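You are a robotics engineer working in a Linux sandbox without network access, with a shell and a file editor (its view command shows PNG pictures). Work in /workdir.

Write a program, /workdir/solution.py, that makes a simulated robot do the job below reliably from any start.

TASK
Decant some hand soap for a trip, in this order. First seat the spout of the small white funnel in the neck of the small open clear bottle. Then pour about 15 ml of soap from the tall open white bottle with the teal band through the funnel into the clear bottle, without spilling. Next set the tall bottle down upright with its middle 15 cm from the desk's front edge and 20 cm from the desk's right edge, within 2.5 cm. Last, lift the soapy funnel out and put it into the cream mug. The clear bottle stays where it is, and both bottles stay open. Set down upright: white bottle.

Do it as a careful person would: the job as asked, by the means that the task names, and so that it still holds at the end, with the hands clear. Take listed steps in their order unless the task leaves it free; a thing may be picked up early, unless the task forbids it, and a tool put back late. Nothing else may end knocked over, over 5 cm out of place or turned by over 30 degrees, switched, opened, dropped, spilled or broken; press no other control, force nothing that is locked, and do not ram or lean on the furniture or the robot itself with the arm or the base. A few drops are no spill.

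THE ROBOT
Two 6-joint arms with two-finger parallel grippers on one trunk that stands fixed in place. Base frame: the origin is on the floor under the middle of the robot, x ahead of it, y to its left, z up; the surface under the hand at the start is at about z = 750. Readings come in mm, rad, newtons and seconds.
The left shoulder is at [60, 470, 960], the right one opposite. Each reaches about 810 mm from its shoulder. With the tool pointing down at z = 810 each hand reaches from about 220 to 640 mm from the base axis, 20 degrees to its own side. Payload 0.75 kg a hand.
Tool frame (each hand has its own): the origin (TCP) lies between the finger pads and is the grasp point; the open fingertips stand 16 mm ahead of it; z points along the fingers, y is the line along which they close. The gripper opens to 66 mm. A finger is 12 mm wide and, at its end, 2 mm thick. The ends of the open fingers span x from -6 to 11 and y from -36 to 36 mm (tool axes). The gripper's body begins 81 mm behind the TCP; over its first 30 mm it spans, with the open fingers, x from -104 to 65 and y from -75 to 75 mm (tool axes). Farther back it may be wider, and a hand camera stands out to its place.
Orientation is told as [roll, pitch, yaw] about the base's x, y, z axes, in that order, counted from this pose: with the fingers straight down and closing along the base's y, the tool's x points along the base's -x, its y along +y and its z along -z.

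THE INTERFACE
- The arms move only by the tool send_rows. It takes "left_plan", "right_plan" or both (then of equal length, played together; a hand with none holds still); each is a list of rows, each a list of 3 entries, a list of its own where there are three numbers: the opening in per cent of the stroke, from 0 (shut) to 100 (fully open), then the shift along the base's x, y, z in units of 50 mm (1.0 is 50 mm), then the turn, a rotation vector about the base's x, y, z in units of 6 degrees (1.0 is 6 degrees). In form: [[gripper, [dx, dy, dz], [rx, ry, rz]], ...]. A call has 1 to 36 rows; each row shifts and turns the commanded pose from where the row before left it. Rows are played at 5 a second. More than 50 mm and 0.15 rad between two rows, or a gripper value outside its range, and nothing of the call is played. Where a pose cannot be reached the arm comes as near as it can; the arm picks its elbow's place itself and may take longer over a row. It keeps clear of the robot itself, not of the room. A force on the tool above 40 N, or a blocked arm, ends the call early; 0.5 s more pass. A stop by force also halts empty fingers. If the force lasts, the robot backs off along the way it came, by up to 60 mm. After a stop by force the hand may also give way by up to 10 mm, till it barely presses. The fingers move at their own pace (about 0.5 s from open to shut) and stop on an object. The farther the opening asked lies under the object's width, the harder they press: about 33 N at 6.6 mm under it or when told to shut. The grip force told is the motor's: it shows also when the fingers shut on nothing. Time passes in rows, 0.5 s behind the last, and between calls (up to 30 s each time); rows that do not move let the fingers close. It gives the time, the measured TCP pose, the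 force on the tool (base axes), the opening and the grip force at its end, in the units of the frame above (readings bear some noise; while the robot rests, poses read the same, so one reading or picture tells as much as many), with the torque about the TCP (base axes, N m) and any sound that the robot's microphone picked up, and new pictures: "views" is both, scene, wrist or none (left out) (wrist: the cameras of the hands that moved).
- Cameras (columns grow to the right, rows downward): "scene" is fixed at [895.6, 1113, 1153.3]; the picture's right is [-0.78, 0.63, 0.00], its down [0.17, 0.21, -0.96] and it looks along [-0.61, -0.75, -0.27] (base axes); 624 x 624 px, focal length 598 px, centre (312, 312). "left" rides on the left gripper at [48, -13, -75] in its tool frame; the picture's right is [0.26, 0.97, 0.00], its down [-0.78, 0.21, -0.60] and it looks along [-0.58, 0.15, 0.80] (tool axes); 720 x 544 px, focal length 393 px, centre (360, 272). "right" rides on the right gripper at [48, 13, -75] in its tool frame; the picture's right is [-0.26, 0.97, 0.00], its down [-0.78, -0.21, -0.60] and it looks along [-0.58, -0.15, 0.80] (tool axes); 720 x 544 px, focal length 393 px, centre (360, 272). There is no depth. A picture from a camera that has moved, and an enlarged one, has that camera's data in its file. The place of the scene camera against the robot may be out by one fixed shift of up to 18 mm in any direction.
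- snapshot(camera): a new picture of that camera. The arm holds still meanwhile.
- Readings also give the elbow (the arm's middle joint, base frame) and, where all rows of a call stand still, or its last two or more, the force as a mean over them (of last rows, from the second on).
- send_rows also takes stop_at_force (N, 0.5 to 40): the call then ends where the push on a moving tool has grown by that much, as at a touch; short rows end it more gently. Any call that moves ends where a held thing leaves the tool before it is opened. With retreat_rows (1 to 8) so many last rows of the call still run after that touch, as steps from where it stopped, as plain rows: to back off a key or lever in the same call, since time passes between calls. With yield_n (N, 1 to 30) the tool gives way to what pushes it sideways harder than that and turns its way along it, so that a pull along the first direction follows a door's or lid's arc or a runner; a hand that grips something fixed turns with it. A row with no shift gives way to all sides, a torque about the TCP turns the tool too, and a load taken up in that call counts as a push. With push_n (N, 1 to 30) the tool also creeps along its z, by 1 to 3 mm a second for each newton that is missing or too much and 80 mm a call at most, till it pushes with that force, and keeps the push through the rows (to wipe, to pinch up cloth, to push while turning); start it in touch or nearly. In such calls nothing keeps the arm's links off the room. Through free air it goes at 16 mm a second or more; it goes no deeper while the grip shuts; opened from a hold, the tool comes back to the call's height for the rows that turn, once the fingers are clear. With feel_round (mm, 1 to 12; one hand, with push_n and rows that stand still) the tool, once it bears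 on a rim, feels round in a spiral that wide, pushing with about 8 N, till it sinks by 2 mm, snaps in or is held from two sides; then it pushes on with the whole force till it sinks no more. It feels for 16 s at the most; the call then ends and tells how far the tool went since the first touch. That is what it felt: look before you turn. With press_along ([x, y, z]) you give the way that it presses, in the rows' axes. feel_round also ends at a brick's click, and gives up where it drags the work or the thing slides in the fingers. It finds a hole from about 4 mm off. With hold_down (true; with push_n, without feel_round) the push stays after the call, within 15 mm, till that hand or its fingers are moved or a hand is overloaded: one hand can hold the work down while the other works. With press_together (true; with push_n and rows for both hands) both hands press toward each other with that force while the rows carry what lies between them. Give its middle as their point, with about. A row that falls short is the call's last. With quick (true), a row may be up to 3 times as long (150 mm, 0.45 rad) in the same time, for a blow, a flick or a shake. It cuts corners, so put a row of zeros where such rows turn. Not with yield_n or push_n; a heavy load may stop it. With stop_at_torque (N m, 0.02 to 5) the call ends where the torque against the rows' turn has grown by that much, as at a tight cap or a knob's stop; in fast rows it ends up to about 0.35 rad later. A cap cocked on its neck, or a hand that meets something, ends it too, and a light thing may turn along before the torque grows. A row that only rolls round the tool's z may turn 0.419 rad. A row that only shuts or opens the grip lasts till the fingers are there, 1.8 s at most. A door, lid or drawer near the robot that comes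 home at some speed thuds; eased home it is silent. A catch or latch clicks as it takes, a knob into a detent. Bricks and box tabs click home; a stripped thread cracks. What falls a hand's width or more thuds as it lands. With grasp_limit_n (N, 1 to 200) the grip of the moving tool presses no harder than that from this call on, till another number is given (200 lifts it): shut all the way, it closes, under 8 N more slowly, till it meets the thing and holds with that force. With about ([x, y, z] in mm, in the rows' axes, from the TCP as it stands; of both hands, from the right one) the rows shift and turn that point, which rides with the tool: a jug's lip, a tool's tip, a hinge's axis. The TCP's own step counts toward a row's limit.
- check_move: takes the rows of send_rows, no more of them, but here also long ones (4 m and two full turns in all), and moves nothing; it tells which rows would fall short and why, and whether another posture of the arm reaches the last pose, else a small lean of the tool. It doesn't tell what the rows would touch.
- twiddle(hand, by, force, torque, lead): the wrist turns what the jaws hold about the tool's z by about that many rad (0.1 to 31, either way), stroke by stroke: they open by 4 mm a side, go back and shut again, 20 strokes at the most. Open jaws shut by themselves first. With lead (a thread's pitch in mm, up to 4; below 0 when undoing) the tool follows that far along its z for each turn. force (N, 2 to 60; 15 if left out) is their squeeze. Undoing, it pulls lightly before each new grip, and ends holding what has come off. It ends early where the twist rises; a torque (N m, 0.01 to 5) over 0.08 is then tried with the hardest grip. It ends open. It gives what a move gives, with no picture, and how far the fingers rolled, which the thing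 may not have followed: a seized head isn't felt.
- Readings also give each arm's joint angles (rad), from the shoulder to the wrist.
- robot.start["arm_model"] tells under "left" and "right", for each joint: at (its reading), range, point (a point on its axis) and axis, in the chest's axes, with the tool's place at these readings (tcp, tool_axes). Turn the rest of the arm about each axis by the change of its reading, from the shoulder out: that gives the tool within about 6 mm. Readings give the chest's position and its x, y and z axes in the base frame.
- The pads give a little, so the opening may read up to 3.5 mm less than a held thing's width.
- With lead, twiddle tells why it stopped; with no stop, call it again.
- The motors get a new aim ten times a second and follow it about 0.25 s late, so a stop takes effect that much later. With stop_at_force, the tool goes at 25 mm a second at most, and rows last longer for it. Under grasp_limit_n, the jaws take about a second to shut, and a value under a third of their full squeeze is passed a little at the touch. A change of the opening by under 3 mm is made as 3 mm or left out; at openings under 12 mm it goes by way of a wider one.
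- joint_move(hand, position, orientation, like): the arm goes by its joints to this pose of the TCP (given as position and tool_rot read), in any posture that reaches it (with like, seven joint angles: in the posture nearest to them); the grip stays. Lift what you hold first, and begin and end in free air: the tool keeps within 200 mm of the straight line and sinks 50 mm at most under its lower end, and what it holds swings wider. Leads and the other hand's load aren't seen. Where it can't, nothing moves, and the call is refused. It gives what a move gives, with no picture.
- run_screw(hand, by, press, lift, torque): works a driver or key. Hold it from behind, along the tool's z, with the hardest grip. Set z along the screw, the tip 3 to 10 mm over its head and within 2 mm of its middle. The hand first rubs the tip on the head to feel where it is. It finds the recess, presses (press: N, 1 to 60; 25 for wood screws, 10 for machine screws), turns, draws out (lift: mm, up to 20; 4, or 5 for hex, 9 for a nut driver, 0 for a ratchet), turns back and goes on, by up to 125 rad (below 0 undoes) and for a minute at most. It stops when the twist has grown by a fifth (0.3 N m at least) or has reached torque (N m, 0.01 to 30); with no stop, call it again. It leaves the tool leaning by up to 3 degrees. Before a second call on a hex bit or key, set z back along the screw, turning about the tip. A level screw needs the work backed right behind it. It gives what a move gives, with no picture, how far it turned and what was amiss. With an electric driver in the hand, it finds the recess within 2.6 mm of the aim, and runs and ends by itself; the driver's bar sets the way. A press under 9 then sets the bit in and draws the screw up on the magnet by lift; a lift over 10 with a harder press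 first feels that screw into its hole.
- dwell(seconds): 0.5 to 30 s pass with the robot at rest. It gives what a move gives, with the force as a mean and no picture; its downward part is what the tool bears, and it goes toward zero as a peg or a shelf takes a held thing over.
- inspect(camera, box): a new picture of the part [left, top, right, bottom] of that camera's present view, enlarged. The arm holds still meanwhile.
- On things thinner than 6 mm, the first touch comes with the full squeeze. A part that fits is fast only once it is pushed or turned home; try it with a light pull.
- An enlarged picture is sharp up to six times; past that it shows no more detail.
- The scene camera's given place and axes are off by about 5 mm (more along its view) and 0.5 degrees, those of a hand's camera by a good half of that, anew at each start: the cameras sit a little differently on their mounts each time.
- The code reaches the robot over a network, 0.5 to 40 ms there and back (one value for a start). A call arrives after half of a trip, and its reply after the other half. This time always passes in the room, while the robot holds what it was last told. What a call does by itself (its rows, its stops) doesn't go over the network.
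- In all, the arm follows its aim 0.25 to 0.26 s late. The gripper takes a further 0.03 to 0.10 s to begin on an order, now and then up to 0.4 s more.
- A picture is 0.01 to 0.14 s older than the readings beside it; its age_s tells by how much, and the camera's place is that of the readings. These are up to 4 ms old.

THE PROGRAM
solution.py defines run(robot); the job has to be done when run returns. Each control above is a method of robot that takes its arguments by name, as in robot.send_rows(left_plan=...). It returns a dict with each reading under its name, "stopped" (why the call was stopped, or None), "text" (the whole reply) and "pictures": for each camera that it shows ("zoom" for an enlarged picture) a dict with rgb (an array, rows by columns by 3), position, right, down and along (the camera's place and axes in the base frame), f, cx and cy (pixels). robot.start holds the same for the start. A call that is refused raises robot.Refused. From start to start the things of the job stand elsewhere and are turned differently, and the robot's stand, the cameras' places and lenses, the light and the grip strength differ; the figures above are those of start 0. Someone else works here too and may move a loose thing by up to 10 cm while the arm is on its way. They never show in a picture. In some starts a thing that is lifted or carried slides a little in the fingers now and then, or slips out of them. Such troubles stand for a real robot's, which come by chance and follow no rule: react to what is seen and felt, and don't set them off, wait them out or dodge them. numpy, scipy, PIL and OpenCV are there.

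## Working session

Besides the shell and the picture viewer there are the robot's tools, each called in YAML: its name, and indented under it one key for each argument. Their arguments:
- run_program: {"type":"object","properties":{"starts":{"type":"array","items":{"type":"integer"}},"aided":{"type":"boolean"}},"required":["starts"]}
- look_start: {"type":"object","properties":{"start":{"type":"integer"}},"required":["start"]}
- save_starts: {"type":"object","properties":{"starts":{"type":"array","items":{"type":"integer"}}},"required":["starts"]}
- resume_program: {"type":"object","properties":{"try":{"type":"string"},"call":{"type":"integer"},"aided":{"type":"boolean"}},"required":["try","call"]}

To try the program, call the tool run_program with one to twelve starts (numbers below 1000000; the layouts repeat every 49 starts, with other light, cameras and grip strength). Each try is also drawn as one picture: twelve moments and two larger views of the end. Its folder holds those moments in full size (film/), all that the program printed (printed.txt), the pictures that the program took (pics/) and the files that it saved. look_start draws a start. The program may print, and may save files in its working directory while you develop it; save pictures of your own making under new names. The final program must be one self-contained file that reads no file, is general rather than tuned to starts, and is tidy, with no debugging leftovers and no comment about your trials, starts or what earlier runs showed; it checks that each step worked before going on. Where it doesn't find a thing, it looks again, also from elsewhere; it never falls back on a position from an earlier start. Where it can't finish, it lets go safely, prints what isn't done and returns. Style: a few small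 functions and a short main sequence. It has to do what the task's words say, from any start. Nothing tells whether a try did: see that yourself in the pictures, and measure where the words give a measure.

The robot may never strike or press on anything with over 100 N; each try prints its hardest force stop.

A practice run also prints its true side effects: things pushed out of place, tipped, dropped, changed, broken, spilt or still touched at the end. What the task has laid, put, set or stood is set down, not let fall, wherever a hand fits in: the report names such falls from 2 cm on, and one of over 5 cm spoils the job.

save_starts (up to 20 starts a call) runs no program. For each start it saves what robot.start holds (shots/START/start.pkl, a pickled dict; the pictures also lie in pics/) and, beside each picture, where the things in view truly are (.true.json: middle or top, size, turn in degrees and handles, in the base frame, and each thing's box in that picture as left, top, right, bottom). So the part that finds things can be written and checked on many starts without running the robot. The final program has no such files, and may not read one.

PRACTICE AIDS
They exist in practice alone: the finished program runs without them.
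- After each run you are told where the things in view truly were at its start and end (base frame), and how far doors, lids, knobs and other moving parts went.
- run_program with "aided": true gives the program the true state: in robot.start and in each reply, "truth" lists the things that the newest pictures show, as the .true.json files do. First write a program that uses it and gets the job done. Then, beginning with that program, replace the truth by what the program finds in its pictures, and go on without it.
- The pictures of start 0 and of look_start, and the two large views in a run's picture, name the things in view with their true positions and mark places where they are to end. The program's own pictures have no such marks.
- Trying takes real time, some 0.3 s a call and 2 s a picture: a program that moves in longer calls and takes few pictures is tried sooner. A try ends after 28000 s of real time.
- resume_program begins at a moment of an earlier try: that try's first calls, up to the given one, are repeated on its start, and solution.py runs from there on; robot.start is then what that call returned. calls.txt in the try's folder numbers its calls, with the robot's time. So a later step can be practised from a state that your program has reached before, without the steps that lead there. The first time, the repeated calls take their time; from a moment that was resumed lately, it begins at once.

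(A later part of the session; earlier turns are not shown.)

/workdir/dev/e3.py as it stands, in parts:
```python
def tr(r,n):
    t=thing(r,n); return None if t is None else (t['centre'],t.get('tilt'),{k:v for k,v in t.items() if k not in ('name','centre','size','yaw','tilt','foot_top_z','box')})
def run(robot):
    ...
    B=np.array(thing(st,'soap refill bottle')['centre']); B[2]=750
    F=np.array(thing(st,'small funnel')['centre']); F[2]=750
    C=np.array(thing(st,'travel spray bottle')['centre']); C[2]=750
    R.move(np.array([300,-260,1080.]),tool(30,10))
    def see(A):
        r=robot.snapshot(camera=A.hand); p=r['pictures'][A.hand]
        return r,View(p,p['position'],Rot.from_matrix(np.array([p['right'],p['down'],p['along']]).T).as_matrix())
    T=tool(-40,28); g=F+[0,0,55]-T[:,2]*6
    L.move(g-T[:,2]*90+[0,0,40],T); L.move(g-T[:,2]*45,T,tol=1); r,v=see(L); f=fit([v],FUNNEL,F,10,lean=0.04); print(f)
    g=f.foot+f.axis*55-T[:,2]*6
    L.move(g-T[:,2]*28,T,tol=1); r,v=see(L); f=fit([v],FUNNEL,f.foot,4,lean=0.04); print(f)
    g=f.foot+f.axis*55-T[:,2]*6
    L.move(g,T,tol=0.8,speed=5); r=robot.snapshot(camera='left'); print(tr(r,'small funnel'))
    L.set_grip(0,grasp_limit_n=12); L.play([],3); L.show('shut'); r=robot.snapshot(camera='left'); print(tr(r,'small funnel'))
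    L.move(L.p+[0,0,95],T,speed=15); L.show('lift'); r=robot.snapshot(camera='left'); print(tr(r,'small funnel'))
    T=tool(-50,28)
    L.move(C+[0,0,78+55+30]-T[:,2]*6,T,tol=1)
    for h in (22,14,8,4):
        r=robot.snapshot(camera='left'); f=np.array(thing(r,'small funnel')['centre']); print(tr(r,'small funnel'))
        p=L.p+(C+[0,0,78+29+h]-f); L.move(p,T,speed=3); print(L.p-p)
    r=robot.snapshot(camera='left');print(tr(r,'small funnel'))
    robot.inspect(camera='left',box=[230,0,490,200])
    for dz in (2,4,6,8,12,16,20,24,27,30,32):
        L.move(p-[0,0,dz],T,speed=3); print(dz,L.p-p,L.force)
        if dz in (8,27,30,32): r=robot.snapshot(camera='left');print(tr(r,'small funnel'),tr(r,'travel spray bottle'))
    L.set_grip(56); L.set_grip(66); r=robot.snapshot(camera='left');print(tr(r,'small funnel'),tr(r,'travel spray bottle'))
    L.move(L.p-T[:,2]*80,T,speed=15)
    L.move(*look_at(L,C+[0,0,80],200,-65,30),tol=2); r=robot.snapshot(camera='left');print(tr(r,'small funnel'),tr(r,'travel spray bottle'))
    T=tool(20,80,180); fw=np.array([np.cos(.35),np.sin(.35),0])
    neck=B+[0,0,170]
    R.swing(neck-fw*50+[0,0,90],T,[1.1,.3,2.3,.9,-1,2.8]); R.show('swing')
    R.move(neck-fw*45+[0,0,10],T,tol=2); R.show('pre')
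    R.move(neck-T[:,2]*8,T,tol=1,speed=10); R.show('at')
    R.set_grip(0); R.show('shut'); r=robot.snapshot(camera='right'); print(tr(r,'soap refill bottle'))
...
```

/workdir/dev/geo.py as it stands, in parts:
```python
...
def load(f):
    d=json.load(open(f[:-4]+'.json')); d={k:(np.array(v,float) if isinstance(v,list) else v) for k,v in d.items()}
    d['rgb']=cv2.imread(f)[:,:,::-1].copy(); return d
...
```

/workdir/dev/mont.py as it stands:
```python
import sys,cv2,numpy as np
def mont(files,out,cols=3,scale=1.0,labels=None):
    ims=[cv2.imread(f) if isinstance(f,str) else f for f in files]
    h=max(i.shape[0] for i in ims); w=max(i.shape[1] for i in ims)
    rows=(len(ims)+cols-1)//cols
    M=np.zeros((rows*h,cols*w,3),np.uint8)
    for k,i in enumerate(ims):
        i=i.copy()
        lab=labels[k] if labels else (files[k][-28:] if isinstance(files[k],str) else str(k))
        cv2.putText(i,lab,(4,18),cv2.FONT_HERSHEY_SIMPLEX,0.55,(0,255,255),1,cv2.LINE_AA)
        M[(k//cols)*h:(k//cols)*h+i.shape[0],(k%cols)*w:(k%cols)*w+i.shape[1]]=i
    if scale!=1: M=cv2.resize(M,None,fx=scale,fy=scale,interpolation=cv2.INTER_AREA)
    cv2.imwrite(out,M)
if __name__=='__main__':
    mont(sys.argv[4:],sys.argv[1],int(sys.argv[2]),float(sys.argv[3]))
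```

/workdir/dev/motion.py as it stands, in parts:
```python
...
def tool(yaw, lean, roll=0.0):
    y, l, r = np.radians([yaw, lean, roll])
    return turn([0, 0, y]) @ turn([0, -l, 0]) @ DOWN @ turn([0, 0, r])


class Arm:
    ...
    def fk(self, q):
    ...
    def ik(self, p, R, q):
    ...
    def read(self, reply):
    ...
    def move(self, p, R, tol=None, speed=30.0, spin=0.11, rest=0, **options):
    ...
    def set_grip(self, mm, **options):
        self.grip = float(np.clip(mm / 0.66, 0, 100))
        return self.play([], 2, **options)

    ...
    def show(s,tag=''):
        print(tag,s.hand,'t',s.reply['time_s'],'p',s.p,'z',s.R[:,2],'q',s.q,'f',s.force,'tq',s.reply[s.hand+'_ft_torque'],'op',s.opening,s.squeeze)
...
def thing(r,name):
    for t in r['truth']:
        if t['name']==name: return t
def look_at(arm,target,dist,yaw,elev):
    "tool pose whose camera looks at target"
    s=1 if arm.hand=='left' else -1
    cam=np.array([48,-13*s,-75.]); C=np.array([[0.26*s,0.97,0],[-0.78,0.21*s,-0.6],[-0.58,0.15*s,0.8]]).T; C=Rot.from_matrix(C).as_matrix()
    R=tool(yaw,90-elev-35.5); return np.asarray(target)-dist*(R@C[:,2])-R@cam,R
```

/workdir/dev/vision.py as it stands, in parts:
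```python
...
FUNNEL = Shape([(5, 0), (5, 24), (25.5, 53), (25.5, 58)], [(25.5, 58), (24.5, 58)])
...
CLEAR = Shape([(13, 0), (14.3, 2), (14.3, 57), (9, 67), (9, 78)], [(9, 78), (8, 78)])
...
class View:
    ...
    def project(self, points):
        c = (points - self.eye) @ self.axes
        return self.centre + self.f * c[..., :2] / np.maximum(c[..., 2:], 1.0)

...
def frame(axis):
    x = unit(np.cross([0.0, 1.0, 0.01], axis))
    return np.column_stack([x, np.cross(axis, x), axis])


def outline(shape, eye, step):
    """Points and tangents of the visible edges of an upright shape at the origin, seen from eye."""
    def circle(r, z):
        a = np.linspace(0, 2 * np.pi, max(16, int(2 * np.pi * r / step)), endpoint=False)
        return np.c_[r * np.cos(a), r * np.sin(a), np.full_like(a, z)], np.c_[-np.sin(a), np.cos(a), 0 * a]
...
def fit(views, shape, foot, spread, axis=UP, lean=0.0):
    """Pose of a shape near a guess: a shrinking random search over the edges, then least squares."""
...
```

resume_program:
  try: "010_start1"
  call: 3
  aided: true

```text
start 1: the program ran to its end; ended at 5 s after 2 calls; force stops 0; side effects: funnel was dragged, not carried; picture: runs/012_start1/film.png
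truly, at the start (base frame, mm): small funnel middle [372.0, 129.0, 779.0], turned 49.0 degrees; travel spray bottle middle [437.0, -39.0, 789.0], turned -177.0 degrees; soap refill bottle middle [356.0, -108.0, 840.0], turned 47.0 degrees; desk front top [270.0, 280.0, 750.0], turned -90.0 degrees; mug middle [369.0, 252.0, 797.0], turned -177.0 degrees; refill cap middle [450.0, -230.0, 759.0], turned -90.0 degrees; clear sprayer hood middle [570.0, 1.0, 836.0], turned -90.0 degrees; sprayer button middle [570.0, 1.0, 837.0], slid to -0.0 (shut 0.0, open 4.0); sprayer top middle [570.0, 1.0, 790.0], turned -90.0 degrees; hand soap pump middle [676.0, -186.0, 937.0], slid to -0.0 (shut 0.0, open 13.0); hand soap bottle collar middle [684.0, -193.0, 836.0], turned -132.0 degrees; pointed cap middle [677.0, -65.0, 841.0], turned -90.0 degrees; right desk drawer middle [340.0, -3.0, 649.0], slid to 0.0 (shut 0.0, open 350.0); round cap middle [683.0, -99.0, 829.0], turned -82.0 degrees; crumpled tissue middle [572.0, 319.0, 757.0], its own corners [[505.0, 332.0, 760.0], [558.0, 255.0, 758.0], [638.0, 299.0, 756.0], [603.0, 386.0, 755.0]], 74% lying open; hand soap bottle middle [684.0, -193.0, 828.0], turned -132.0 degrees
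truly, at the end (base frame, mm): small funnel middle [336.0, 156.0, 777.0], turned 48.0 degrees; travel spray bottle middle [437.0, -39.0, 789.0], turned -177.0 degrees; soap refill bottle middle [356.0, -108.0, 840.0], turned 47.0 degrees; mug middle [369.0, 252.0, 797.0], turned -177.0 degrees; right desk drawer middle [340.0, -3.0, 649.0], slid to 0.0 (shut 0.0, open 350.0); clear sprayer hood middle [570.0, 1.0, 836.0], turned -90.0 degrees; sprayer button middle [570.0, 1.0, 837.0], slid to -0.0 (shut 0.0, open 4.0); sprayer top middle [570.0, 1.0, 790.0], turned -90.0 degrees; crumpled tissue middle [572.0, 319.0, 757.0], its own corners [[505.0, 332.0, 760.0], [558.0, 255.0, 758.0], [638.0, 299.0, 756.0], [603.0, 386.0, 755.0]], 74% lying open; refill cap middle [450.0, -230.0, 759.0], turned -90.0 degrees; leather pouch middle [703.0, 98.0, 789.0]; pointed cap middle [677.0, -65.0, 841.0], turned -90.0 degrees; saline bottle middle [677.0, -65.0, 787.0], turned -90.0 degrees; USB plug middle [716.0, 246.0, 758.0], turned 82.0 degrees; hair tie middle [635.0, 415.0, 752.0]; hand soap pump middle [676.0, -186.0, 937.0], slid to -0.0 (shut 0.0, open 13.0)
truly, parts that move: sprayer button slides from 0 (shut) to 4 (open) mm: -0 at the start, -0 to -0 on the way, -0 at the end; hand soap pump slides from 0 (shut) to 13 (open) mm: -0 at the start, -0 to -0 on the way, -0 at the end; right desk drawer slides from 0 (shut) to 350 (open) mm: 0 at the start, 0 to 0 on the way, 0 at the end
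 left t 5.2 p [350.5 145.7 848.3] z [ 0.35 -0.31 -0.88] q [ 0.87  0.24  2.11 -0.23  0.31  0.37] f [-2.9  2.9  4.4] tq [0.29, 0.21, 0.1] op 66.0 0.1
([355.0, 143.0, 777.0], 40)
([340.0, 154.0, 775.0], 79)
```

```bash
cd /workdir; ls runs/012_start1/film runs/012_start1/pics; python3 dev/mont.py dev/m.png 2 1 runs/012_start1/pics/*left.png runs/012_start1/pics/*scene.png; diff <(sed -n '/def run/,$p' runs/008_start1/solution.py | head -20) <(sed -n '/def run/,$p' runs/010_start1/solution.py | head -20); head -12 runs/008_start1/calls.txt
```

```text
runs/012_start1/film:
00_0s.png
01_0s.png
02_5s.png
03_5s.png
04_5s.png
05_5s.png
06_5s.png
07_5s.png
08_5s.png
09_5s.png
10_5s.png
11_5s.png

runs/012_start1/pics:
005_scene.json
005_scene.png
006_left.json
006_left.png
20c20
<     L.move(C+[0,0,78+55+14]-T[:,2]*6,T,tol=1)
---
>     L.move(C+[0,0,78+55+30]-T[:,2]*6,T,tol=1)
1 1.8 s send_rows
2 4.0 s send_rows
3 5.2 s send_rows
4 6.0 s send_rows
5 6.7 s send_rows
6 6.7 s snapshot
7 7.7 s send_rows
8 8.4 s send_rows
9 9.1 s send_rows
10 9.8 s send_rows
11 10.6 s send_rows
12 10.6 s snapshot
```

View /workdir/dev/m.png

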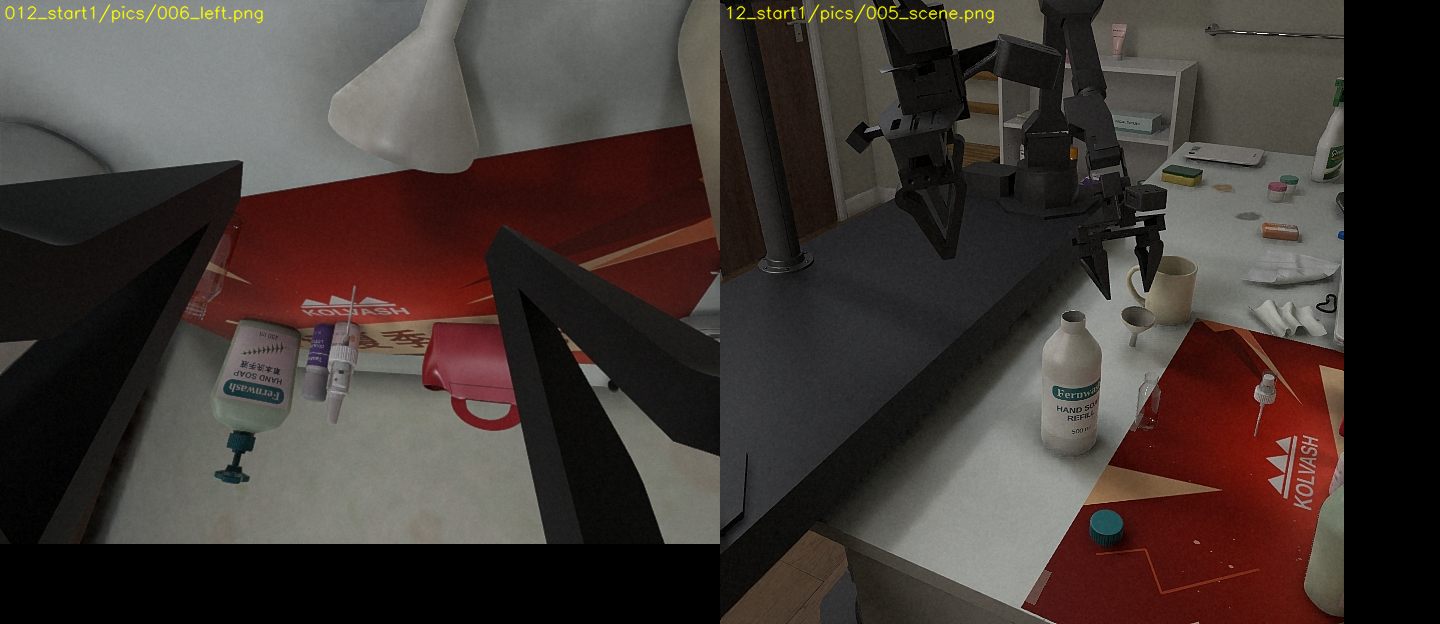

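```bash
cd /workdir; cat > dev/e5.py <<'E'
def run(robot):
    L=Arm(robot,'left'); L.show()
    T=tool(-40,28); g=np.array([372,129,805.])-T[:,2]*6
    p0=L.p.copy(); p1=g-T[:,2]*45
    for s in np.linspace(0,1,7)[1:]:
        L.move(p0+(p1-p0)*s,T,speed=5)
        r=robot.snapshot(camera='left'); t=thing(r,'small funnel'); print(r['time_s'],L.p,t and (t['centre'],t['tilt']))
E
cat dev/motion.py dev/vision.py dev/e5.py > solution.py
```

```text
(no output)
```

resume_program:
  try: "010_start1"
  call: 2
  aided: true

```text
start 1: the program crashed; ended at 5 s after 2 calls; force stops 0; side effects: none; picture: runs/013_start1/film.png
truly, at the start (base frame, mm): small funnel middle [372.0, 129.0, 779.0], turned 49.0 degrees; travel spray bottle middle [437.0, -39.0, 789.0], turned -177.0 degrees; soap refill bottle middle [356.0, -108.0, 840.0], turned 47.0 degrees; desk front top [270.0, 280.0, 750.0], turned -90.0 degrees; mug middle [369.0, 252.0, 797.0], turned -177.0 degrees; refill cap middle [450.0, -230.0, 759.0], turned -90.0 degrees; clear sprayer hood middle [570.0, 1.0, 836.0], turned -90.0 degrees; sprayer button middle [570.0, 1.0, 837.0], slid to -0.0 (shut 0.0, open 4.0); sprayer top middle [570.0, 1.0, 790.0], turned -90.0 degrees; hand soap pump middle [676.0, -186.0, 937.0], slid to -0.0 (shut 0.0, open 13.0); hand soap bottle collar middle [684.0, -193.0, 836.0], turned -132.0 degrees; pointed cap middle [677.0, -65.0, 841.0], turned -90.0 degrees; right desk drawer middle [340.0, -3.0, 649.0], slid to 0.0 (shut 0.0, open 350.0); round cap middle [683.0, -99.0, 829.0], turned -82.0 degrees; crumpled tissue middle [572.0, 319.0, 757.0], its own corners [[505.0, 332.0, 760.0], [558.0, 255.0, 758.0], [638.0, 299.0, 756.0],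 [603.0, 386.0, 755.0]], 74% lying open; hand soap bottle middle [684.0, -193.0, 828.0], turned -132.0 degrees
truly, at the end (base frame, mm): small funnel middle [372.0, 129.0, 779.0], turned 49.0 degrees; travel spray bottle middle [437.0, -39.0, 789.0], turned -177.0 degrees; soap refill bottle middle [356.0, -108.0, 840.0], turned 47.0 degrees; desk front top [270.0, 280.0, 750.0], turned -90.0 degrees; mug middle [369.0, 252.0, 797.0], turned -177.0 degrees; clear sprayer hood middle [570.0, 1.0, 836.0], turned -90.0 degrees; sprayer button middle [570.0, 1.0, 837.0], slid to -0.0 (shut 0.0, open 4.0); sprayer top middle [570.0, 1.0, 790.0], turned -90.0 degrees; right desk drawer middle [340.0, -3.0, 649.0], slid to 0.0 (shut 0.0, open 350.0); crumpled tissue middle [572.0, 319.0, 757.0], its own corners [[505.0, 332.0, 760.0], [558.0, 255.0, 758.0], [638.0, 299.0, 756.0], [603.0, 386.0, 755.0]], 74% lying open; refill cap middle [450.0, -230.0, 759.0], turned -90.0 degrees; leather pouch middle [703.0, 98.0, 789.0]; hand soap pump middle [676.0, -186.0, 937.0], slid to -0.0 (shut 0.0, open 13.0); pointed cap middle [677.0, -65.0, 841.0], turned -90.0 degrees; USB plug middle [716.0, 246.0, 758.0], turned 82.0 degrees; saline bottle middle [677.0, -65.0, 787.0], turned -90.0 degrees
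truly, parts that move: sprayer button slides from 0 (shut) to 4 (open) mm: -0 at the start, -0 to -0 on the way, -0 at the end; hand soap pump slides from 0 (shut) to 13 (open) mm: -0 at the start, -0 to -0 on the way, -0 at the end; right desk drawer slides from 0 (shut) to 350 (open) mm: 0 at the start, 0 to 0 on the way, 0 at the end
 left t 4.0 p [336.2 159.5 930.9] z [ 0.35 -0.3  -0.89] q [ 0.88  0.02  2.08 -0.14  0.58  0.28] f [  8.7 -12.1  -1.1] tq [0.34, 0.2, 0.06] op 66.0 0.1
Traceback (most recent call last):
  File "solution.py", line 289, in run
    r=robot.snapshot(camera='left'); t=thing(r,'small funnel'); print(r['time_s'],L.p,t and (t['centre'],t['tilt']))
                                                                      ~^^^^^^^^^^
KeyError: 'time_s'
```

```bash
cd /workdir; sed -i "s/print(r\['time_s'\],L.p/print(L.reply['time_s'],L.p/" dev/e5.py; cat dev/motion.py dev/vision.py dev/e5.py > solution.py
```

```text
(no output)
```

resume_program:
  try: "010_start1"
  call: 2
  aided: true

```text
start 1: the program ran to its end; ended at 11 s after 12 calls; force stops 0; side effects: funnel was dragged, not carried; picture: runs/014_start1/film.png
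truly, at the start (base frame, mm): small funnel middle [372.0, 129.0, 779.0], turned 49.0 degrees; travel spray bottle middle [437.0, -39.0, 789.0], turned -177.0 degrees; soap refill bottle middle [356.0, -108.0, 840.0], turned 47.0 degrees; desk front top [270.0, 280.0, 750.0], turned -90.0 degrees; mug middle [369.0, 252.0, 797.0], turned -177.0 degrees; refill cap middle [450.0, -230.0, 759.0], turned -90.0 degrees; clear sprayer hood middle [570.0, 1.0, 836.0], turned -90.0 degrees; sprayer button middle [570.0, 1.0, 837.0], slid to -0.0 (shut 0.0, open 4.0); sprayer top middle [570.0, 1.0, 790.0], turned -90.0 degrees; hand soap pump middle [676.0, -186.0, 937.0], slid to -0.0 (shut 0.0, open 13.0); hand soap bottle collar middle [684.0, -193.0, 836.0], turned -132.0 degrees; pointed cap middle [677.0, -65.0, 841.0], turned -90.0 degrees; right desk drawer middle [340.0, -3.0, 649.0], slid to 0.0 (shut 0.0, open 350.0); round cap middle [683.0, -99.0, 829.0], turned -82.0 degrees; crumpled tissue middle [572.0, 319.0, 757.0], its own corners [[505.0, 332.0, 760.0], [558.0, 255.0, 758.0], [638.0, 299.0, 756.0], [603.0, 386.0, 755.0]], 74% lying open; hand soap bottle middle [684.0, -193.0, 828.0], turned -132.0 degrees
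truly, at the end (base frame, mm): small funnel middle [299.0, 184.0, 765.0], turned 156.0 degrees; travel spray bottle middle [437.0, -39.0, 789.0], turned -177.0 degrees; soap refill bottle middle [356.0, -108.0, 840.0], turned 47.0 degrees; mug middle [369.0, 252.0, 797.0], turned -177.0 degrees; right desk drawer middle [340.0, -3.0, 649.0], slid to 0.0 (shut 0.0, open 350.0); clear sprayer hood middle [570.0, 1.0, 836.0], turned -90.0 degrees; sprayer button middle [570.0, 1.0, 837.0], slid to -0.0 (shut 0.0, open 4.0); sprayer top middle [570.0, 1.0, 790.0], turned -90.0 degrees; crumpled tissue middle [572.0, 319.0, 757.0], its own corners [[505.0, 332.0, 760.0], [558.0, 255.0, 758.0], [638.0, 299.0, 756.0], [603.0, 386.0, 755.0]], 74% lying open; refill cap middle [450.0, -230.0, 759.0], turned -90.0 degrees; leather pouch middle [703.0, 98.0, 789.0]; pointed cap middle [677.0, -65.0, 841.0], turned -90.0 degrees; saline bottle middle [677.0, -65.0, 787.0], turned -90.0 degrees; USB plug middle [716.0, 246.0, 758.0], turned 82.0 degrees; hair tie middle [635.0, 415.0, 752.0]; round cap middle [683.0, -99.0, 829.0], turned -82.0 degrees
truly, parts that move: sprayer button slides from 0 (shut) to 4 (open) mm: -0 at the start, -0 to -0 on the way, -0 at the end; hand soap pump slides from 0 (shut) to 13 (open) mm: -0 at the start, -0 to -0 on the way, -0 at the end; right desk drawer slides from 0 (shut) to 350 (open) mm: 0 at the start, 0 to 0 on the way, 0 at the end
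 left t 4.0 p [336.2 159.5 930.9] z [ 0.35 -0.3  -0.89] q [ 0.88  0.02  2.08 -0.14  0.58  0.28] f [  8.7 -12.1  -1.1] tq [0.34, 0.2, 0.06] op 66.0 0.1
5.2 [338.2 159.7 920.3] ([372.0, 129.0, 779.0], 0)
6.7 [341.7 154.2 903.4] ([372.0, 129.0, 779.0], 0)
7.8 [343.9 152.4 890.7] ([372.0, 129.0, 779.0], 0)
9.0 [348.3 149.5 875.6] ([372.0, 129.0, 779.0], 0)
10.3 [349.9 147.2 863.5] ([372.0, 129.0, 779.0], 0)
11.5 [354.5 144.4 850.4] ([299.0, 184.0, 765.0], 69)
```

```bash
cd /workdir; python3 - <<'E'
s=open('dev/e3.py').read()
s=s.replace("f=fit([v],FUNNEL,F,10,lean=0.04); print(f)\n","f=fit([v],FUNNEL,F,10,lean=0.04); print(f)\n    if f.score<.35: return\n")
old=s[s.index("    for h in (22,14,8,4):"):s.index("    L.set_grip(56)")]
new='''    for h in (20,14,9,6,4,2,0,-2,-4,-7,-12,-18,-24,-28):
        r=robot.snapshot(camera='left'); f=np.array(thing(r,'small funnel')['centre']); print(h,f-C-[0,0,107],thing(r,'small funnel')['tilt'],L.force,tr(r,'travel spray bottle')[:2])
        d=C+[0,0,78+29+h]-f
        if np.abs(d).max()>25 or d[2]<-12: return
        if h<-4: d[:2]=0
        p=L.p+d; L.move(p,T,speed=3)
    r=robot.snapshot(camera='left');print(tr(r,'small funnel'))
'''
s=s.replace(old,new)
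open('dev/e3.py','w').write(s)
E
cat dev/motion.py dev/vision.py dev/e3.py > solution.py
```

```text
(no output)
```

run_program:
  starts: [1]
  aided: true

```text
start 1: the program ran to its end; ended at 41 s after 55 calls; force stops 0; side effects: travel tipped; travel was pushed out of place; picture: runs/015_start1/film.png
truly, at the start (base frame, mm): small funnel middle [372.0, 129.0, 779.0], turned 49.0 degrees; travel spray bottle middle [437.0, -39.0, 789.0], turned -177.0 degrees; soap refill bottle middle [356.0, -108.0, 840.0], turned 47.0 degrees; desk front top [270.0, 280.0, 750.0], turned -90.0 degrees; mug middle [369.0, 252.0, 797.0], turned -177.0 degrees; refill cap middle [450.0, -230.0, 759.0], turned -90.0 degrees; clear sprayer hood middle [570.0, 1.0, 836.0], turned -90.0 degrees; sprayer button middle [570.0, 1.0, 837.0], slid to -0.0 (shut 0.0, open 4.0); sprayer top middle [570.0, 1.0, 790.0], turned -90.0 degrees; hand soap pump middle [676.0, -186.0, 937.0], slid to -0.0 (shut 0.0, open 13.0); hand soap bottle collar middle [684.0, -193.0, 836.0], turned -132.0 degrees; pointed cap middle [677.0, -65.0, 841.0], turned -90.0 degrees; right desk drawer middle [340.0, -3.0, 649.0], slid to 0.0 (shut 0.0, open 350.0); round cap middle [683.0, -99.0, 829.0], turned -82.0 degrees; crumpled tissue middle [572.0, 319.0, 757.0], its own corners [[505.0, 332.0, 760.0], [558.0, 255.0, 758.0], [638.0, 299.0, 756.0], [603.0, 386.0, 755.0]], 74% lying open; hand soap bottle middle [684.0, -193.0, 828.0], turned -132.0 degrees
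truly, at the end (base frame, mm): small funnel middle [436.0, -45.0, 857.0], turned 36.0 degrees; travel spray bottle middle [436.0, -43.0, 790.0], turned -177.0 degrees; soap refill bottle middle [356.0, -108.0, 840.0], turned 47.0 degrees; mug middle [369.0, 252.0, 797.0], turned -177.0 degrees; clear sprayer hood middle [570.0, 1.0, 836.0], turned -90.0 degrees; sprayer button middle [570.0, 1.0, 837.0], slid to -0.0 (shut 0.0, open 4.0); sprayer top middle [570.0, 1.0, 790.0], turned -90.0 degrees; refill cap middle [450.0, -230.0, 759.0], turned -90.0 degrees; pointed cap middle [677.0, -65.0, 841.0], turned -90.0 degrees; right desk drawer middle [340.0, -3.0, 649.0], slid to 0.0 (shut 0.0, open 350.0); round cap middle [683.0, -99.0, 829.0], turned -82.0 degrees; saline bottle middle [677.0, -65.0, 787.0], turned -90.0 degrees; cooling lotion bottle middle [683.0, -99.0, 788.0], turned -82.0 degrees; hand soap pump middle [676.0, -186.0, 937.0], slid to -0.0 (shut 0.0, open 13.0); hand soap bottle collar middle [684.0, -193.0, 836.0], turned -132.0 degrees; hand soap bottle middle [684.0, -193.0, 828.0], turned -132.0 degrees
truly, parts that move: sprayer button slides from 0 (shut) to 4 (open) mm: -0 at the start, -0 to -0 on the way, -0 at the end; hand soap pump slides from 0 (shut) to 13 (open) mm: -0 at the start, -0 to -0 on the way, -0 at the end; right desk drawer slides from 0 (shut) to 350 (open) mm: 0 at the start, 0 to 0 on the way, 0 at the end
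Fit(foot=array([376.12, 141.21, 751.04]), axis=array([ 0.01, -0.04,  1.  ]), score=0.5865236651369464)
Fit(foot=array([376.7 , 140.61, 750.19]), axis=array([ 0.01, -0.04,  1.  ]), score=0.5608366327146399)
([372.0, 129.0, 779.0], 0, {})
shut left t 22.5 p [375.5 140.5 808.9] z [ 0.36 -0.3  -0.88] q [ 0.84  0.39  2.05 -0.3   0.22  0.42] f [-1.   1.7  6.3] tq [0.17, 0.14, 0.08] op 50.8 9.5
([374.0, 131.0, 779.0], 2, {})
lift left t 24.4 p [379.6 140.3 906.8] z [ 0.37 -0.3  -0.88] q [ 0.83  0.18  1.96 -0.15  0.52  0.25] f [-0.1  0.4 -9.8] tq [-0.36, -0.19, 0.0] op 50.8 9.8
([380.0, 131.0, 877.0], 1, {})
20 [-3. -9. 32.] 2 [ 15.2 -21.2  -0.4] ([437.0, -39.0, 789.0], 0)
14 [-1.  0. 19.] 2 [ 15.9 -21.8  -0.5] ([437.0, -39.0, 789.0], 0)
9 [ 0.  1. 17.] 2 [ 2.9 -4.8  5.1] ([437.0, -39.0, 789.0], 0)
6 [1. 1. 8.] 1 [-8.  10.8  2.5] ([437.0, -39.0, 789.0], 0)
4 [1. 0. 7.] 2 [  8.4 -11.6   2.9] ([437.0, -39.0, 789.0], 0)
2 [0. 1. 3.] 2 [-4.4  6.   2.4] ([437.0, -39.0, 789.0], 0)
0 [0. 0. 2.] 1 [-14.1  20.   -0.9] ([437.0, -39.0, 789.0], 0)
-2 [-1. -1.  0.] 2 [ 6.4 -6.9  6.4] ([437.0, -39.0, 789.0], 0)
-4 [-1. -1.  0.] 2 [-5.8  5.6  5. ] ([437.0, -39.0, 789.0], 0)
-7 [ 0. -2.  0.] 1 [ 5.9 -8.6  8.2] ([437.0, -39.0, 789.0], 0)
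-12 [ 1. -2.  0.] 1 [-12.5  16.6   4.8] ([438.0, -39.0, 789.0], 1)
-18 [-1. -5.  0.] 8 [-3.   3.4  7.5] ([436.0, -42.0, 790.0], 5)
```

```bash
cd /workdir; ls runs/015_start1/pics/*png | tr '\n' ' '; python3 - <<'E'
import cv2,glob,sys
sys.path.insert(0,'dev')
from mont import mont
fs=sorted(glob.glob('runs/015_start1/pics/*left.png'))[-10:-1]
ims=[cv2.resize(cv2.imread(f)[0:200,260:520],None,fx=2,fy=2,interpolation=cv2.INTER_CUBIC) for f in fs]
ims=[cv2.convertScaleAbs(i,alpha=1.5) for i in ims]
mont(ims,'dev/m.png',3,1,[f[-12:] for f in fs])
E
```

```text
runs/015_start1/pics/000_left.png runs/015_start1/pics/000_right.png runs/015_start1/pics/000_scene.png runs/015_start1/pics/009_left.png runs/015_start1/pics/017_left.png runs/015_start1/pics/025_left.png runs/015_start1/pics/029_left.png runs/015_start1/pics/031_left.png runs/015_start1/pics/038_left.png runs/015_start1/pics/040_left.png runs/015_start1/pics/042_left.png runs/015_start1/pics/045_left.png runs/015_start1/pics/047_left.png runs/015_start1/pics/049_left.png runs/015_start1/pics/051_left.png runs/015_start1/pics/053_left.png runs/015_start1/pics/055_left.png runs/015_start1/pics/058_left.png runs/015_start1/pics/060_left.png runs/015_start1/pics/062_left.png 
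```

View /workdir/dev/m.png

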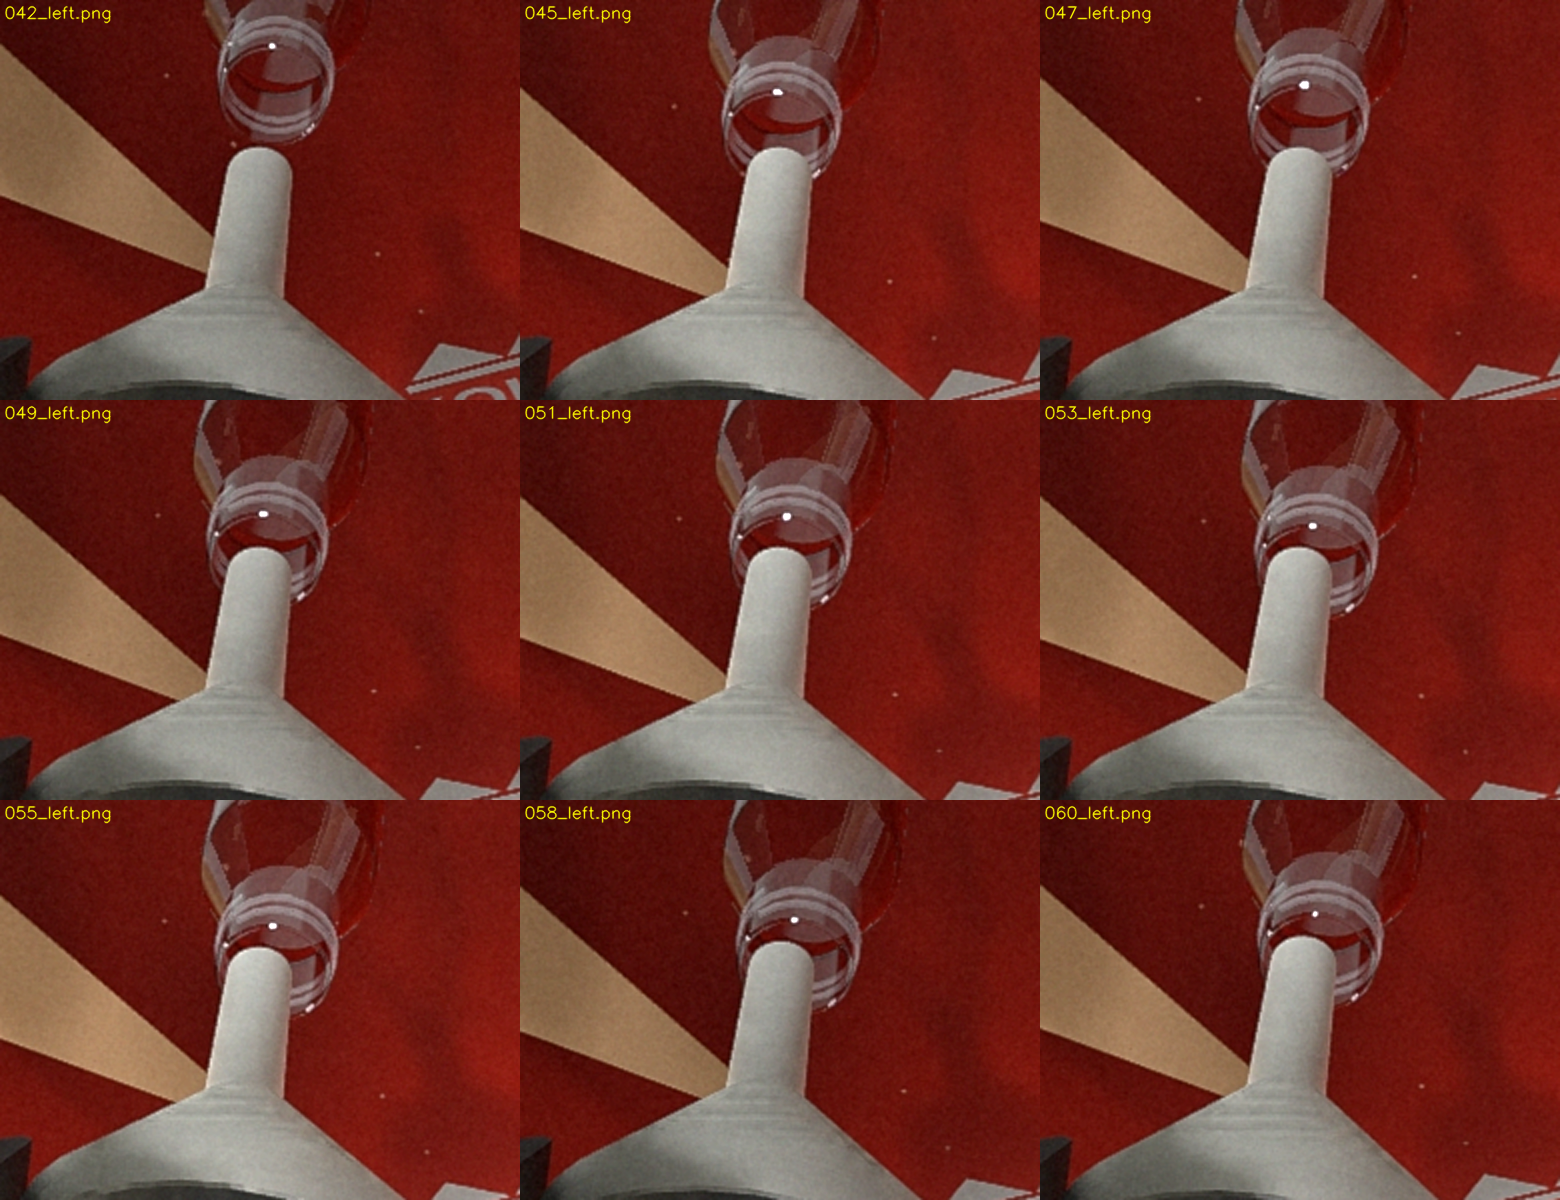

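```bash
cd /workdir; cat dev/geo.py; cat > dev/t7.py <<'E'
import sys; sys.path.insert(0,'dev')
from motion import *; from vision import *
import glob,json
def loadv(f):
    p=json.load(open(f[:-4]+'.json')); p['rgb']=cv2.imread(f)[...,::-1].copy()
    return View(p,np.array(p['position']),Rot.from_matrix(np.array([p['right'],p['down'],p['along']]).T).as_matrix())
def overlay(v,items,k=1):
    im=cv2.resize(v.rgb[...,::-1],None,fx=k,fy=k,interpolation=cv2.INTER_CUBIC).copy()
    for shape,f in items:
        M=frame(f.axis); pts,_=outline(shape,(v.eye-f.foot)@M,1.0)
        for x,y in (v.project(f.foot+pts@M.T)+0.5)*k-0.5: cv2.circle(im,(int(round(x)),int(round(y))),1 if k>2 else 0,(0,255,0),-1)
    return im
if __name__=='__main__':
    fs=sorted(glob.glob('runs/015_start1/pics/*left.png'))[-11:-2]
    ims=[]
    for f in fs:
        v=loadv(f)
        c=fit([v],CLEAR,[440,-28,751],[6,6,0.5],lean=0.02)
        tool_R=v.axes@Rot.from_matrix(np.array([[0.26,0.97,0],[-0.78,0.21,-0.6],[-0.58,0.15,0.8]]).T).as_matrix().T
        tcp=v.eye-tool_R@np.array([48,-13,-75.])
        fu=fit([v],FUNNEL,tcp+tool_R[:,2]*6-[0,0,55],3,lean=0.04)
        print(f[-12:],c.foot,c.axis,round(c.score,2),'|',fu.foot-tcp,fu.axis,round(fu.score,2),'| d',fu.foot-c.foot-78*c.axis)
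        ims.append(overlay(v,[(CLEAR,c),(FUNNEL,fu)],3)[0:420,900:1400])
    from mont import mont
    mont(ims,'dev/m.png',3,1,[f[-12:] for f in fs])
E
python3 dev/t7.py
```

```text
import json,cv2,numpy as np
def load(f):
    d=json.load(open(f[:-4]+'.json')); d={k:(np.array(v,float) if isinstance(v,list) else v) for k,v in d.items()}
    d['rgb']=cv2.imread(f)[:,:,::-1].copy(); return d
def proj(p,X):
    X=np.asarray(X,float)-p['position']; z=X@p['along']
    return np.stack([p['cx']+p['f']*(X@p['right'])/z,p['cy']+p['f']*(X@p['down'])/z],-1)
def ray(p,u,v):
    d=p['along']+(u-p['cx'])/p['f']*p['right']+(v-p['cy'])/p['f']*p['down']; return d/np.linalg.norm(d)
def circ(c,r,n=90):
    a=np.linspace(0,2*np.pi,n); return np.stack([c[0]+r*np.cos(a),c[1]+r*np.sin(a),np.full(n,c[2])],1)
def draw(img,pts,col=(0,255,0),s=1):
    for q in pts*s:
        cv2.circle(img,(int(round(q[0]*16)),int(round(q[1]*16))),10,col,-1,cv2.LINE_AA,4)
040_left.png [438.77 -24.4  751.01] [ 0.01 -0.03  1.  ] 0.48 | [  4.04  -1.27 -59.11] [ 0.01 -0.01  1.  ] 0.58 | d [ 2.27 -3.97 18.32]
042_left.png [438.93 -24.96 750.92] [ 0.   -0.02  1.  ] 0.5 | [  4.37  -1.49 -59.1 ] [ 0. -0.  1.] 0.59 | d [ 3.67 -3.68 16.22]
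045_left.png [441.24 -25.94 750.97] [-0.02 -0.02  1.  ] 0.47 | [  4.16  -0.94 -59.05] [ 0.01 -0.01  1.  ] 0.61 | d [ 3.72 -2.09  6.92]
047_left.png [440.16 -25.74 750.91] [-0.01 -0.01  1.  ] 0.46 | [  4.3   -1.4  -59.06] [ 0. -0.  1.] 0.62 | d [ 4.36 -3.83  6.32]
049_left.png [443.01 -28.59 750.62] [-0.03  0.01  1.  ] 0.44 | [  4.16  -1.3  -59.06] [ 0.01 -0.01  1.  ] 0.61 | d [ 1.54 -2.1   2.19]
051_left.png [443.91 -29.04 750.58] [-0.03  0.01  1.  ] 0.45 | [  4.    -1.21 -59.07] [ 0.01 -0.01  1.  ] 0.61 | d [ 1.09 -2.47  1.77]
053_left.png [442.42 -28.74 750.92] [-0.02  0.    1.  ] 0.42 | [  4.34  -1.38 -59.05] [ 0.   -0.01  1.  ] 0.61 | d [ 0.95 -3.54 -0.6 ]
055_left.png [444.19 -29.02 750.34] [-0.04  0.    1.  ] 0.47 | [  4.27  -1.44 -59.04] [ 0. -0.  1.] 0.61 | d [ 0.6  -3.28 -0.07]
058_left.png [441.52 -28.67 751.08] [-0.01  0.    1.  ] 0.43 | [  3.69  -1.04 -59.01] [ 0.02 -0.01  1.  ] 0.61 | d [ 1.23 -3.7  -1.02]
```

View /workdir/dev/m.png

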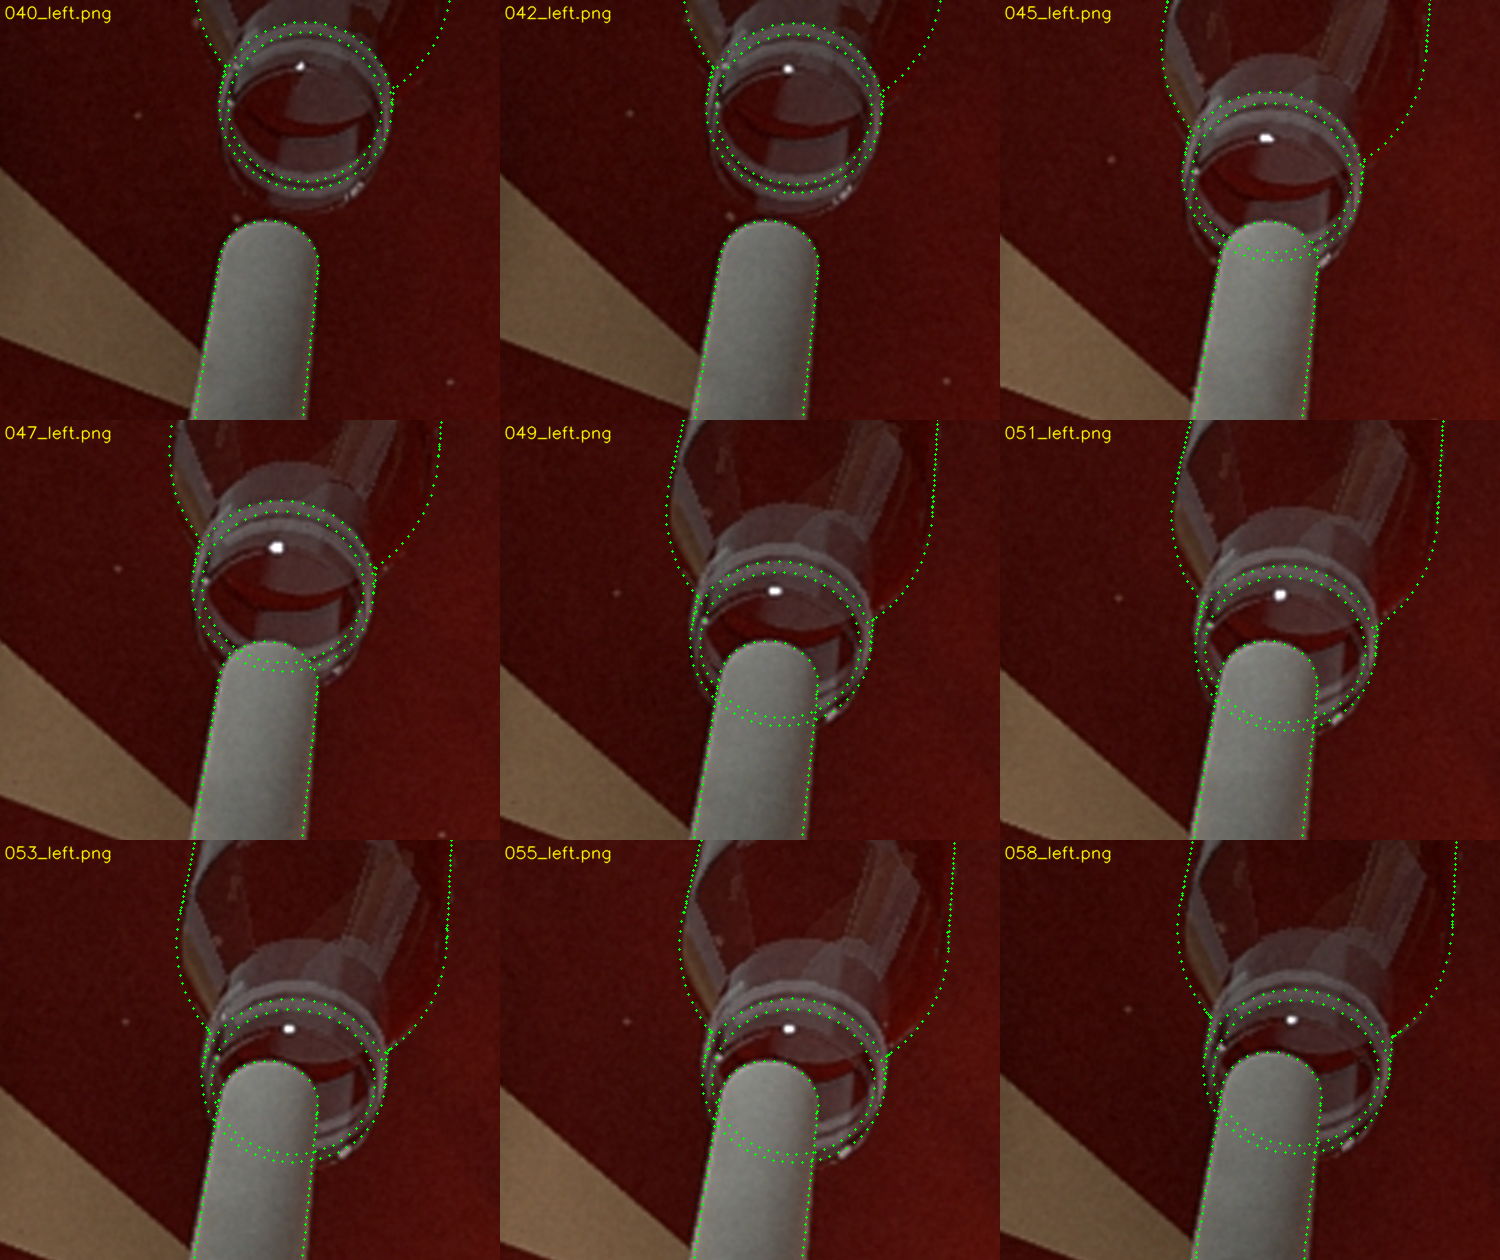

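```bash
cd /workdir; sed -n 26,48p runs/015_start1/calls.txt | tr '\n' ';'; cat > dev/e5.py <<'E'
def zoom(robot,A,X,half):
    r=robot.snapshot(camera=A.hand); p=r['pictures'][A.hand]
    v=View(p,p['position'],np.array([p['right'],p['down'],p['along']]).T)
    u=v.project(np.array(X,float)); h=half
    r=robot.inspect(camera=A.hand,box=[int(u[0]-h),int(u[1]-h),int(u[0]+h),int(u[1]+h)]); z=r['pictures']['zoom']
    print(z['rgb'].shape,z['f'],z['cx'],z['cy'],u)
def run(robot):
    L=Arm(robot,'left'); R=Arm(robot,'right'); L.show(); R.show()
    C=np.array([437,-39,750.])
    for yaw,elev,d in ((80,40,260),(80,20,240),(85,8,220)):
        p,T=look_at(R,C+[0,0,60],d,yaw,elev); print(p)
        R.move(p,T,tol=3); R.show()
        zoom(robot,R,C+[0,0,60],130); zoom(robot,R,C+[0,0,80],50)
E
cat dev/motion.py dev/vision.py dev/e5.py > solution.py; python3 - <<'E'
import sys; sys.path.insert(0,'dev')
from motion import *
import pickle
class Rb: pass
r=Rb(); r.start=pickle.load(open('shots/1/start.pkl','rb'))
R=Arm(r,'right'); q=R.q
print(R.limits)
for yaw,elev,d in ((80,40,260),(80,20,240),(85,8,220)):
    p,T=look_at(R,np.array([437,-39,810.]),d,yaw,elev); q=R.ik(p,T,q); print(p,q,R.fk(q)[0]-p)
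E
```

```text
26 24.4 s send_rows;27 24.5 s snapshot;28 26.4 s send_rows;29 27.2 s send_rows;30 27.9 s send_rows;31 28.6 s send_rows;32 29.4 s send_rows;33 29.4 s snapshot;34 31.1 s send_rows;35 31.2 s snapshot;36 32.1 s send_rows;37 32.1 s snapshot;38 33.3 s send_rows;39 33.3 s snapshot;40 34.1 s send_rows;41 34.1 s snapshot;42 35.0 s send_rows;43 35.0 s snapshot;44 35.8 s send_rows;45 35.8 s snapshot;46 36.6 s send_rows;47 36.6 s snapshot;48 37.3 s send_rows;[[-3.05  3.05]
 [-1.82  1.22]
 [ 0.03  3.11]
 [-3.05  3.05]
 [-1.83  2.2 ]
 [-3.05  3.05]]
[ 387.82 -164.83  913.55] [ 0.68  0.27  1.74  0.2   0.95 -0.82] [-0. -0. -0.]
[ 389.29 -174.05  855.34] [ 0.54  0.3   2.04  0.91  0.57 -1.59] [0. 0. 0.]
[ 405.43 -164.76  822.33] [ 0.45  0.47  2.03  1.39  0.69 -2.19] [-0. -0. -0.]
```

```bash
cd /workdir; python3 - <<'E'
import sys; sys.path.insert(0,'dev')
from motion import *
import pickle
class Rb: pass
r=Rb(); r.start=pickle.load(open('shots/1/start.pkl','rb'))
R=Arm(r,'right'); q=R.q
for yaw,elev,d in ((90,60,300),(105,40,260),(105,22,250),(105,12,250)):
    p,T=look_at(R,np.array([437,-39,810.]),d,yaw,elev); q=R.ik(p,T,q); print(p,q,R.fk(q)[0]-p)
E
sed -i 's/((80,40,260),(80,20,240),(85,8,220))/((90,60,300),(105,40,260),(105,22,250),(105,12,250))/' dev/e5.py; cat dev/motion.py dev/vision.py dev/e5.py > solution.py
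```

```text
[ 404.33 -148.    986.75] [ 0.78  0.45  1.18 -0.07  1.58 -0.79] [0. 0. 0.]
[ 445.61 -173.83  913.55] [ 0.56  0.45  1.44  0.26  1.18 -1.37] [-0. -0. -0.]
[ 451.31 -189.21  863.9 ] [ 0.4   0.52  1.61  0.67  1.04 -1.79] [-0.  0.  0.]
[ 453.14 -196.07  837.24] [ 0.32  0.6   1.65  0.89  1.05 -2.04] [-0. -0.  0.]
```

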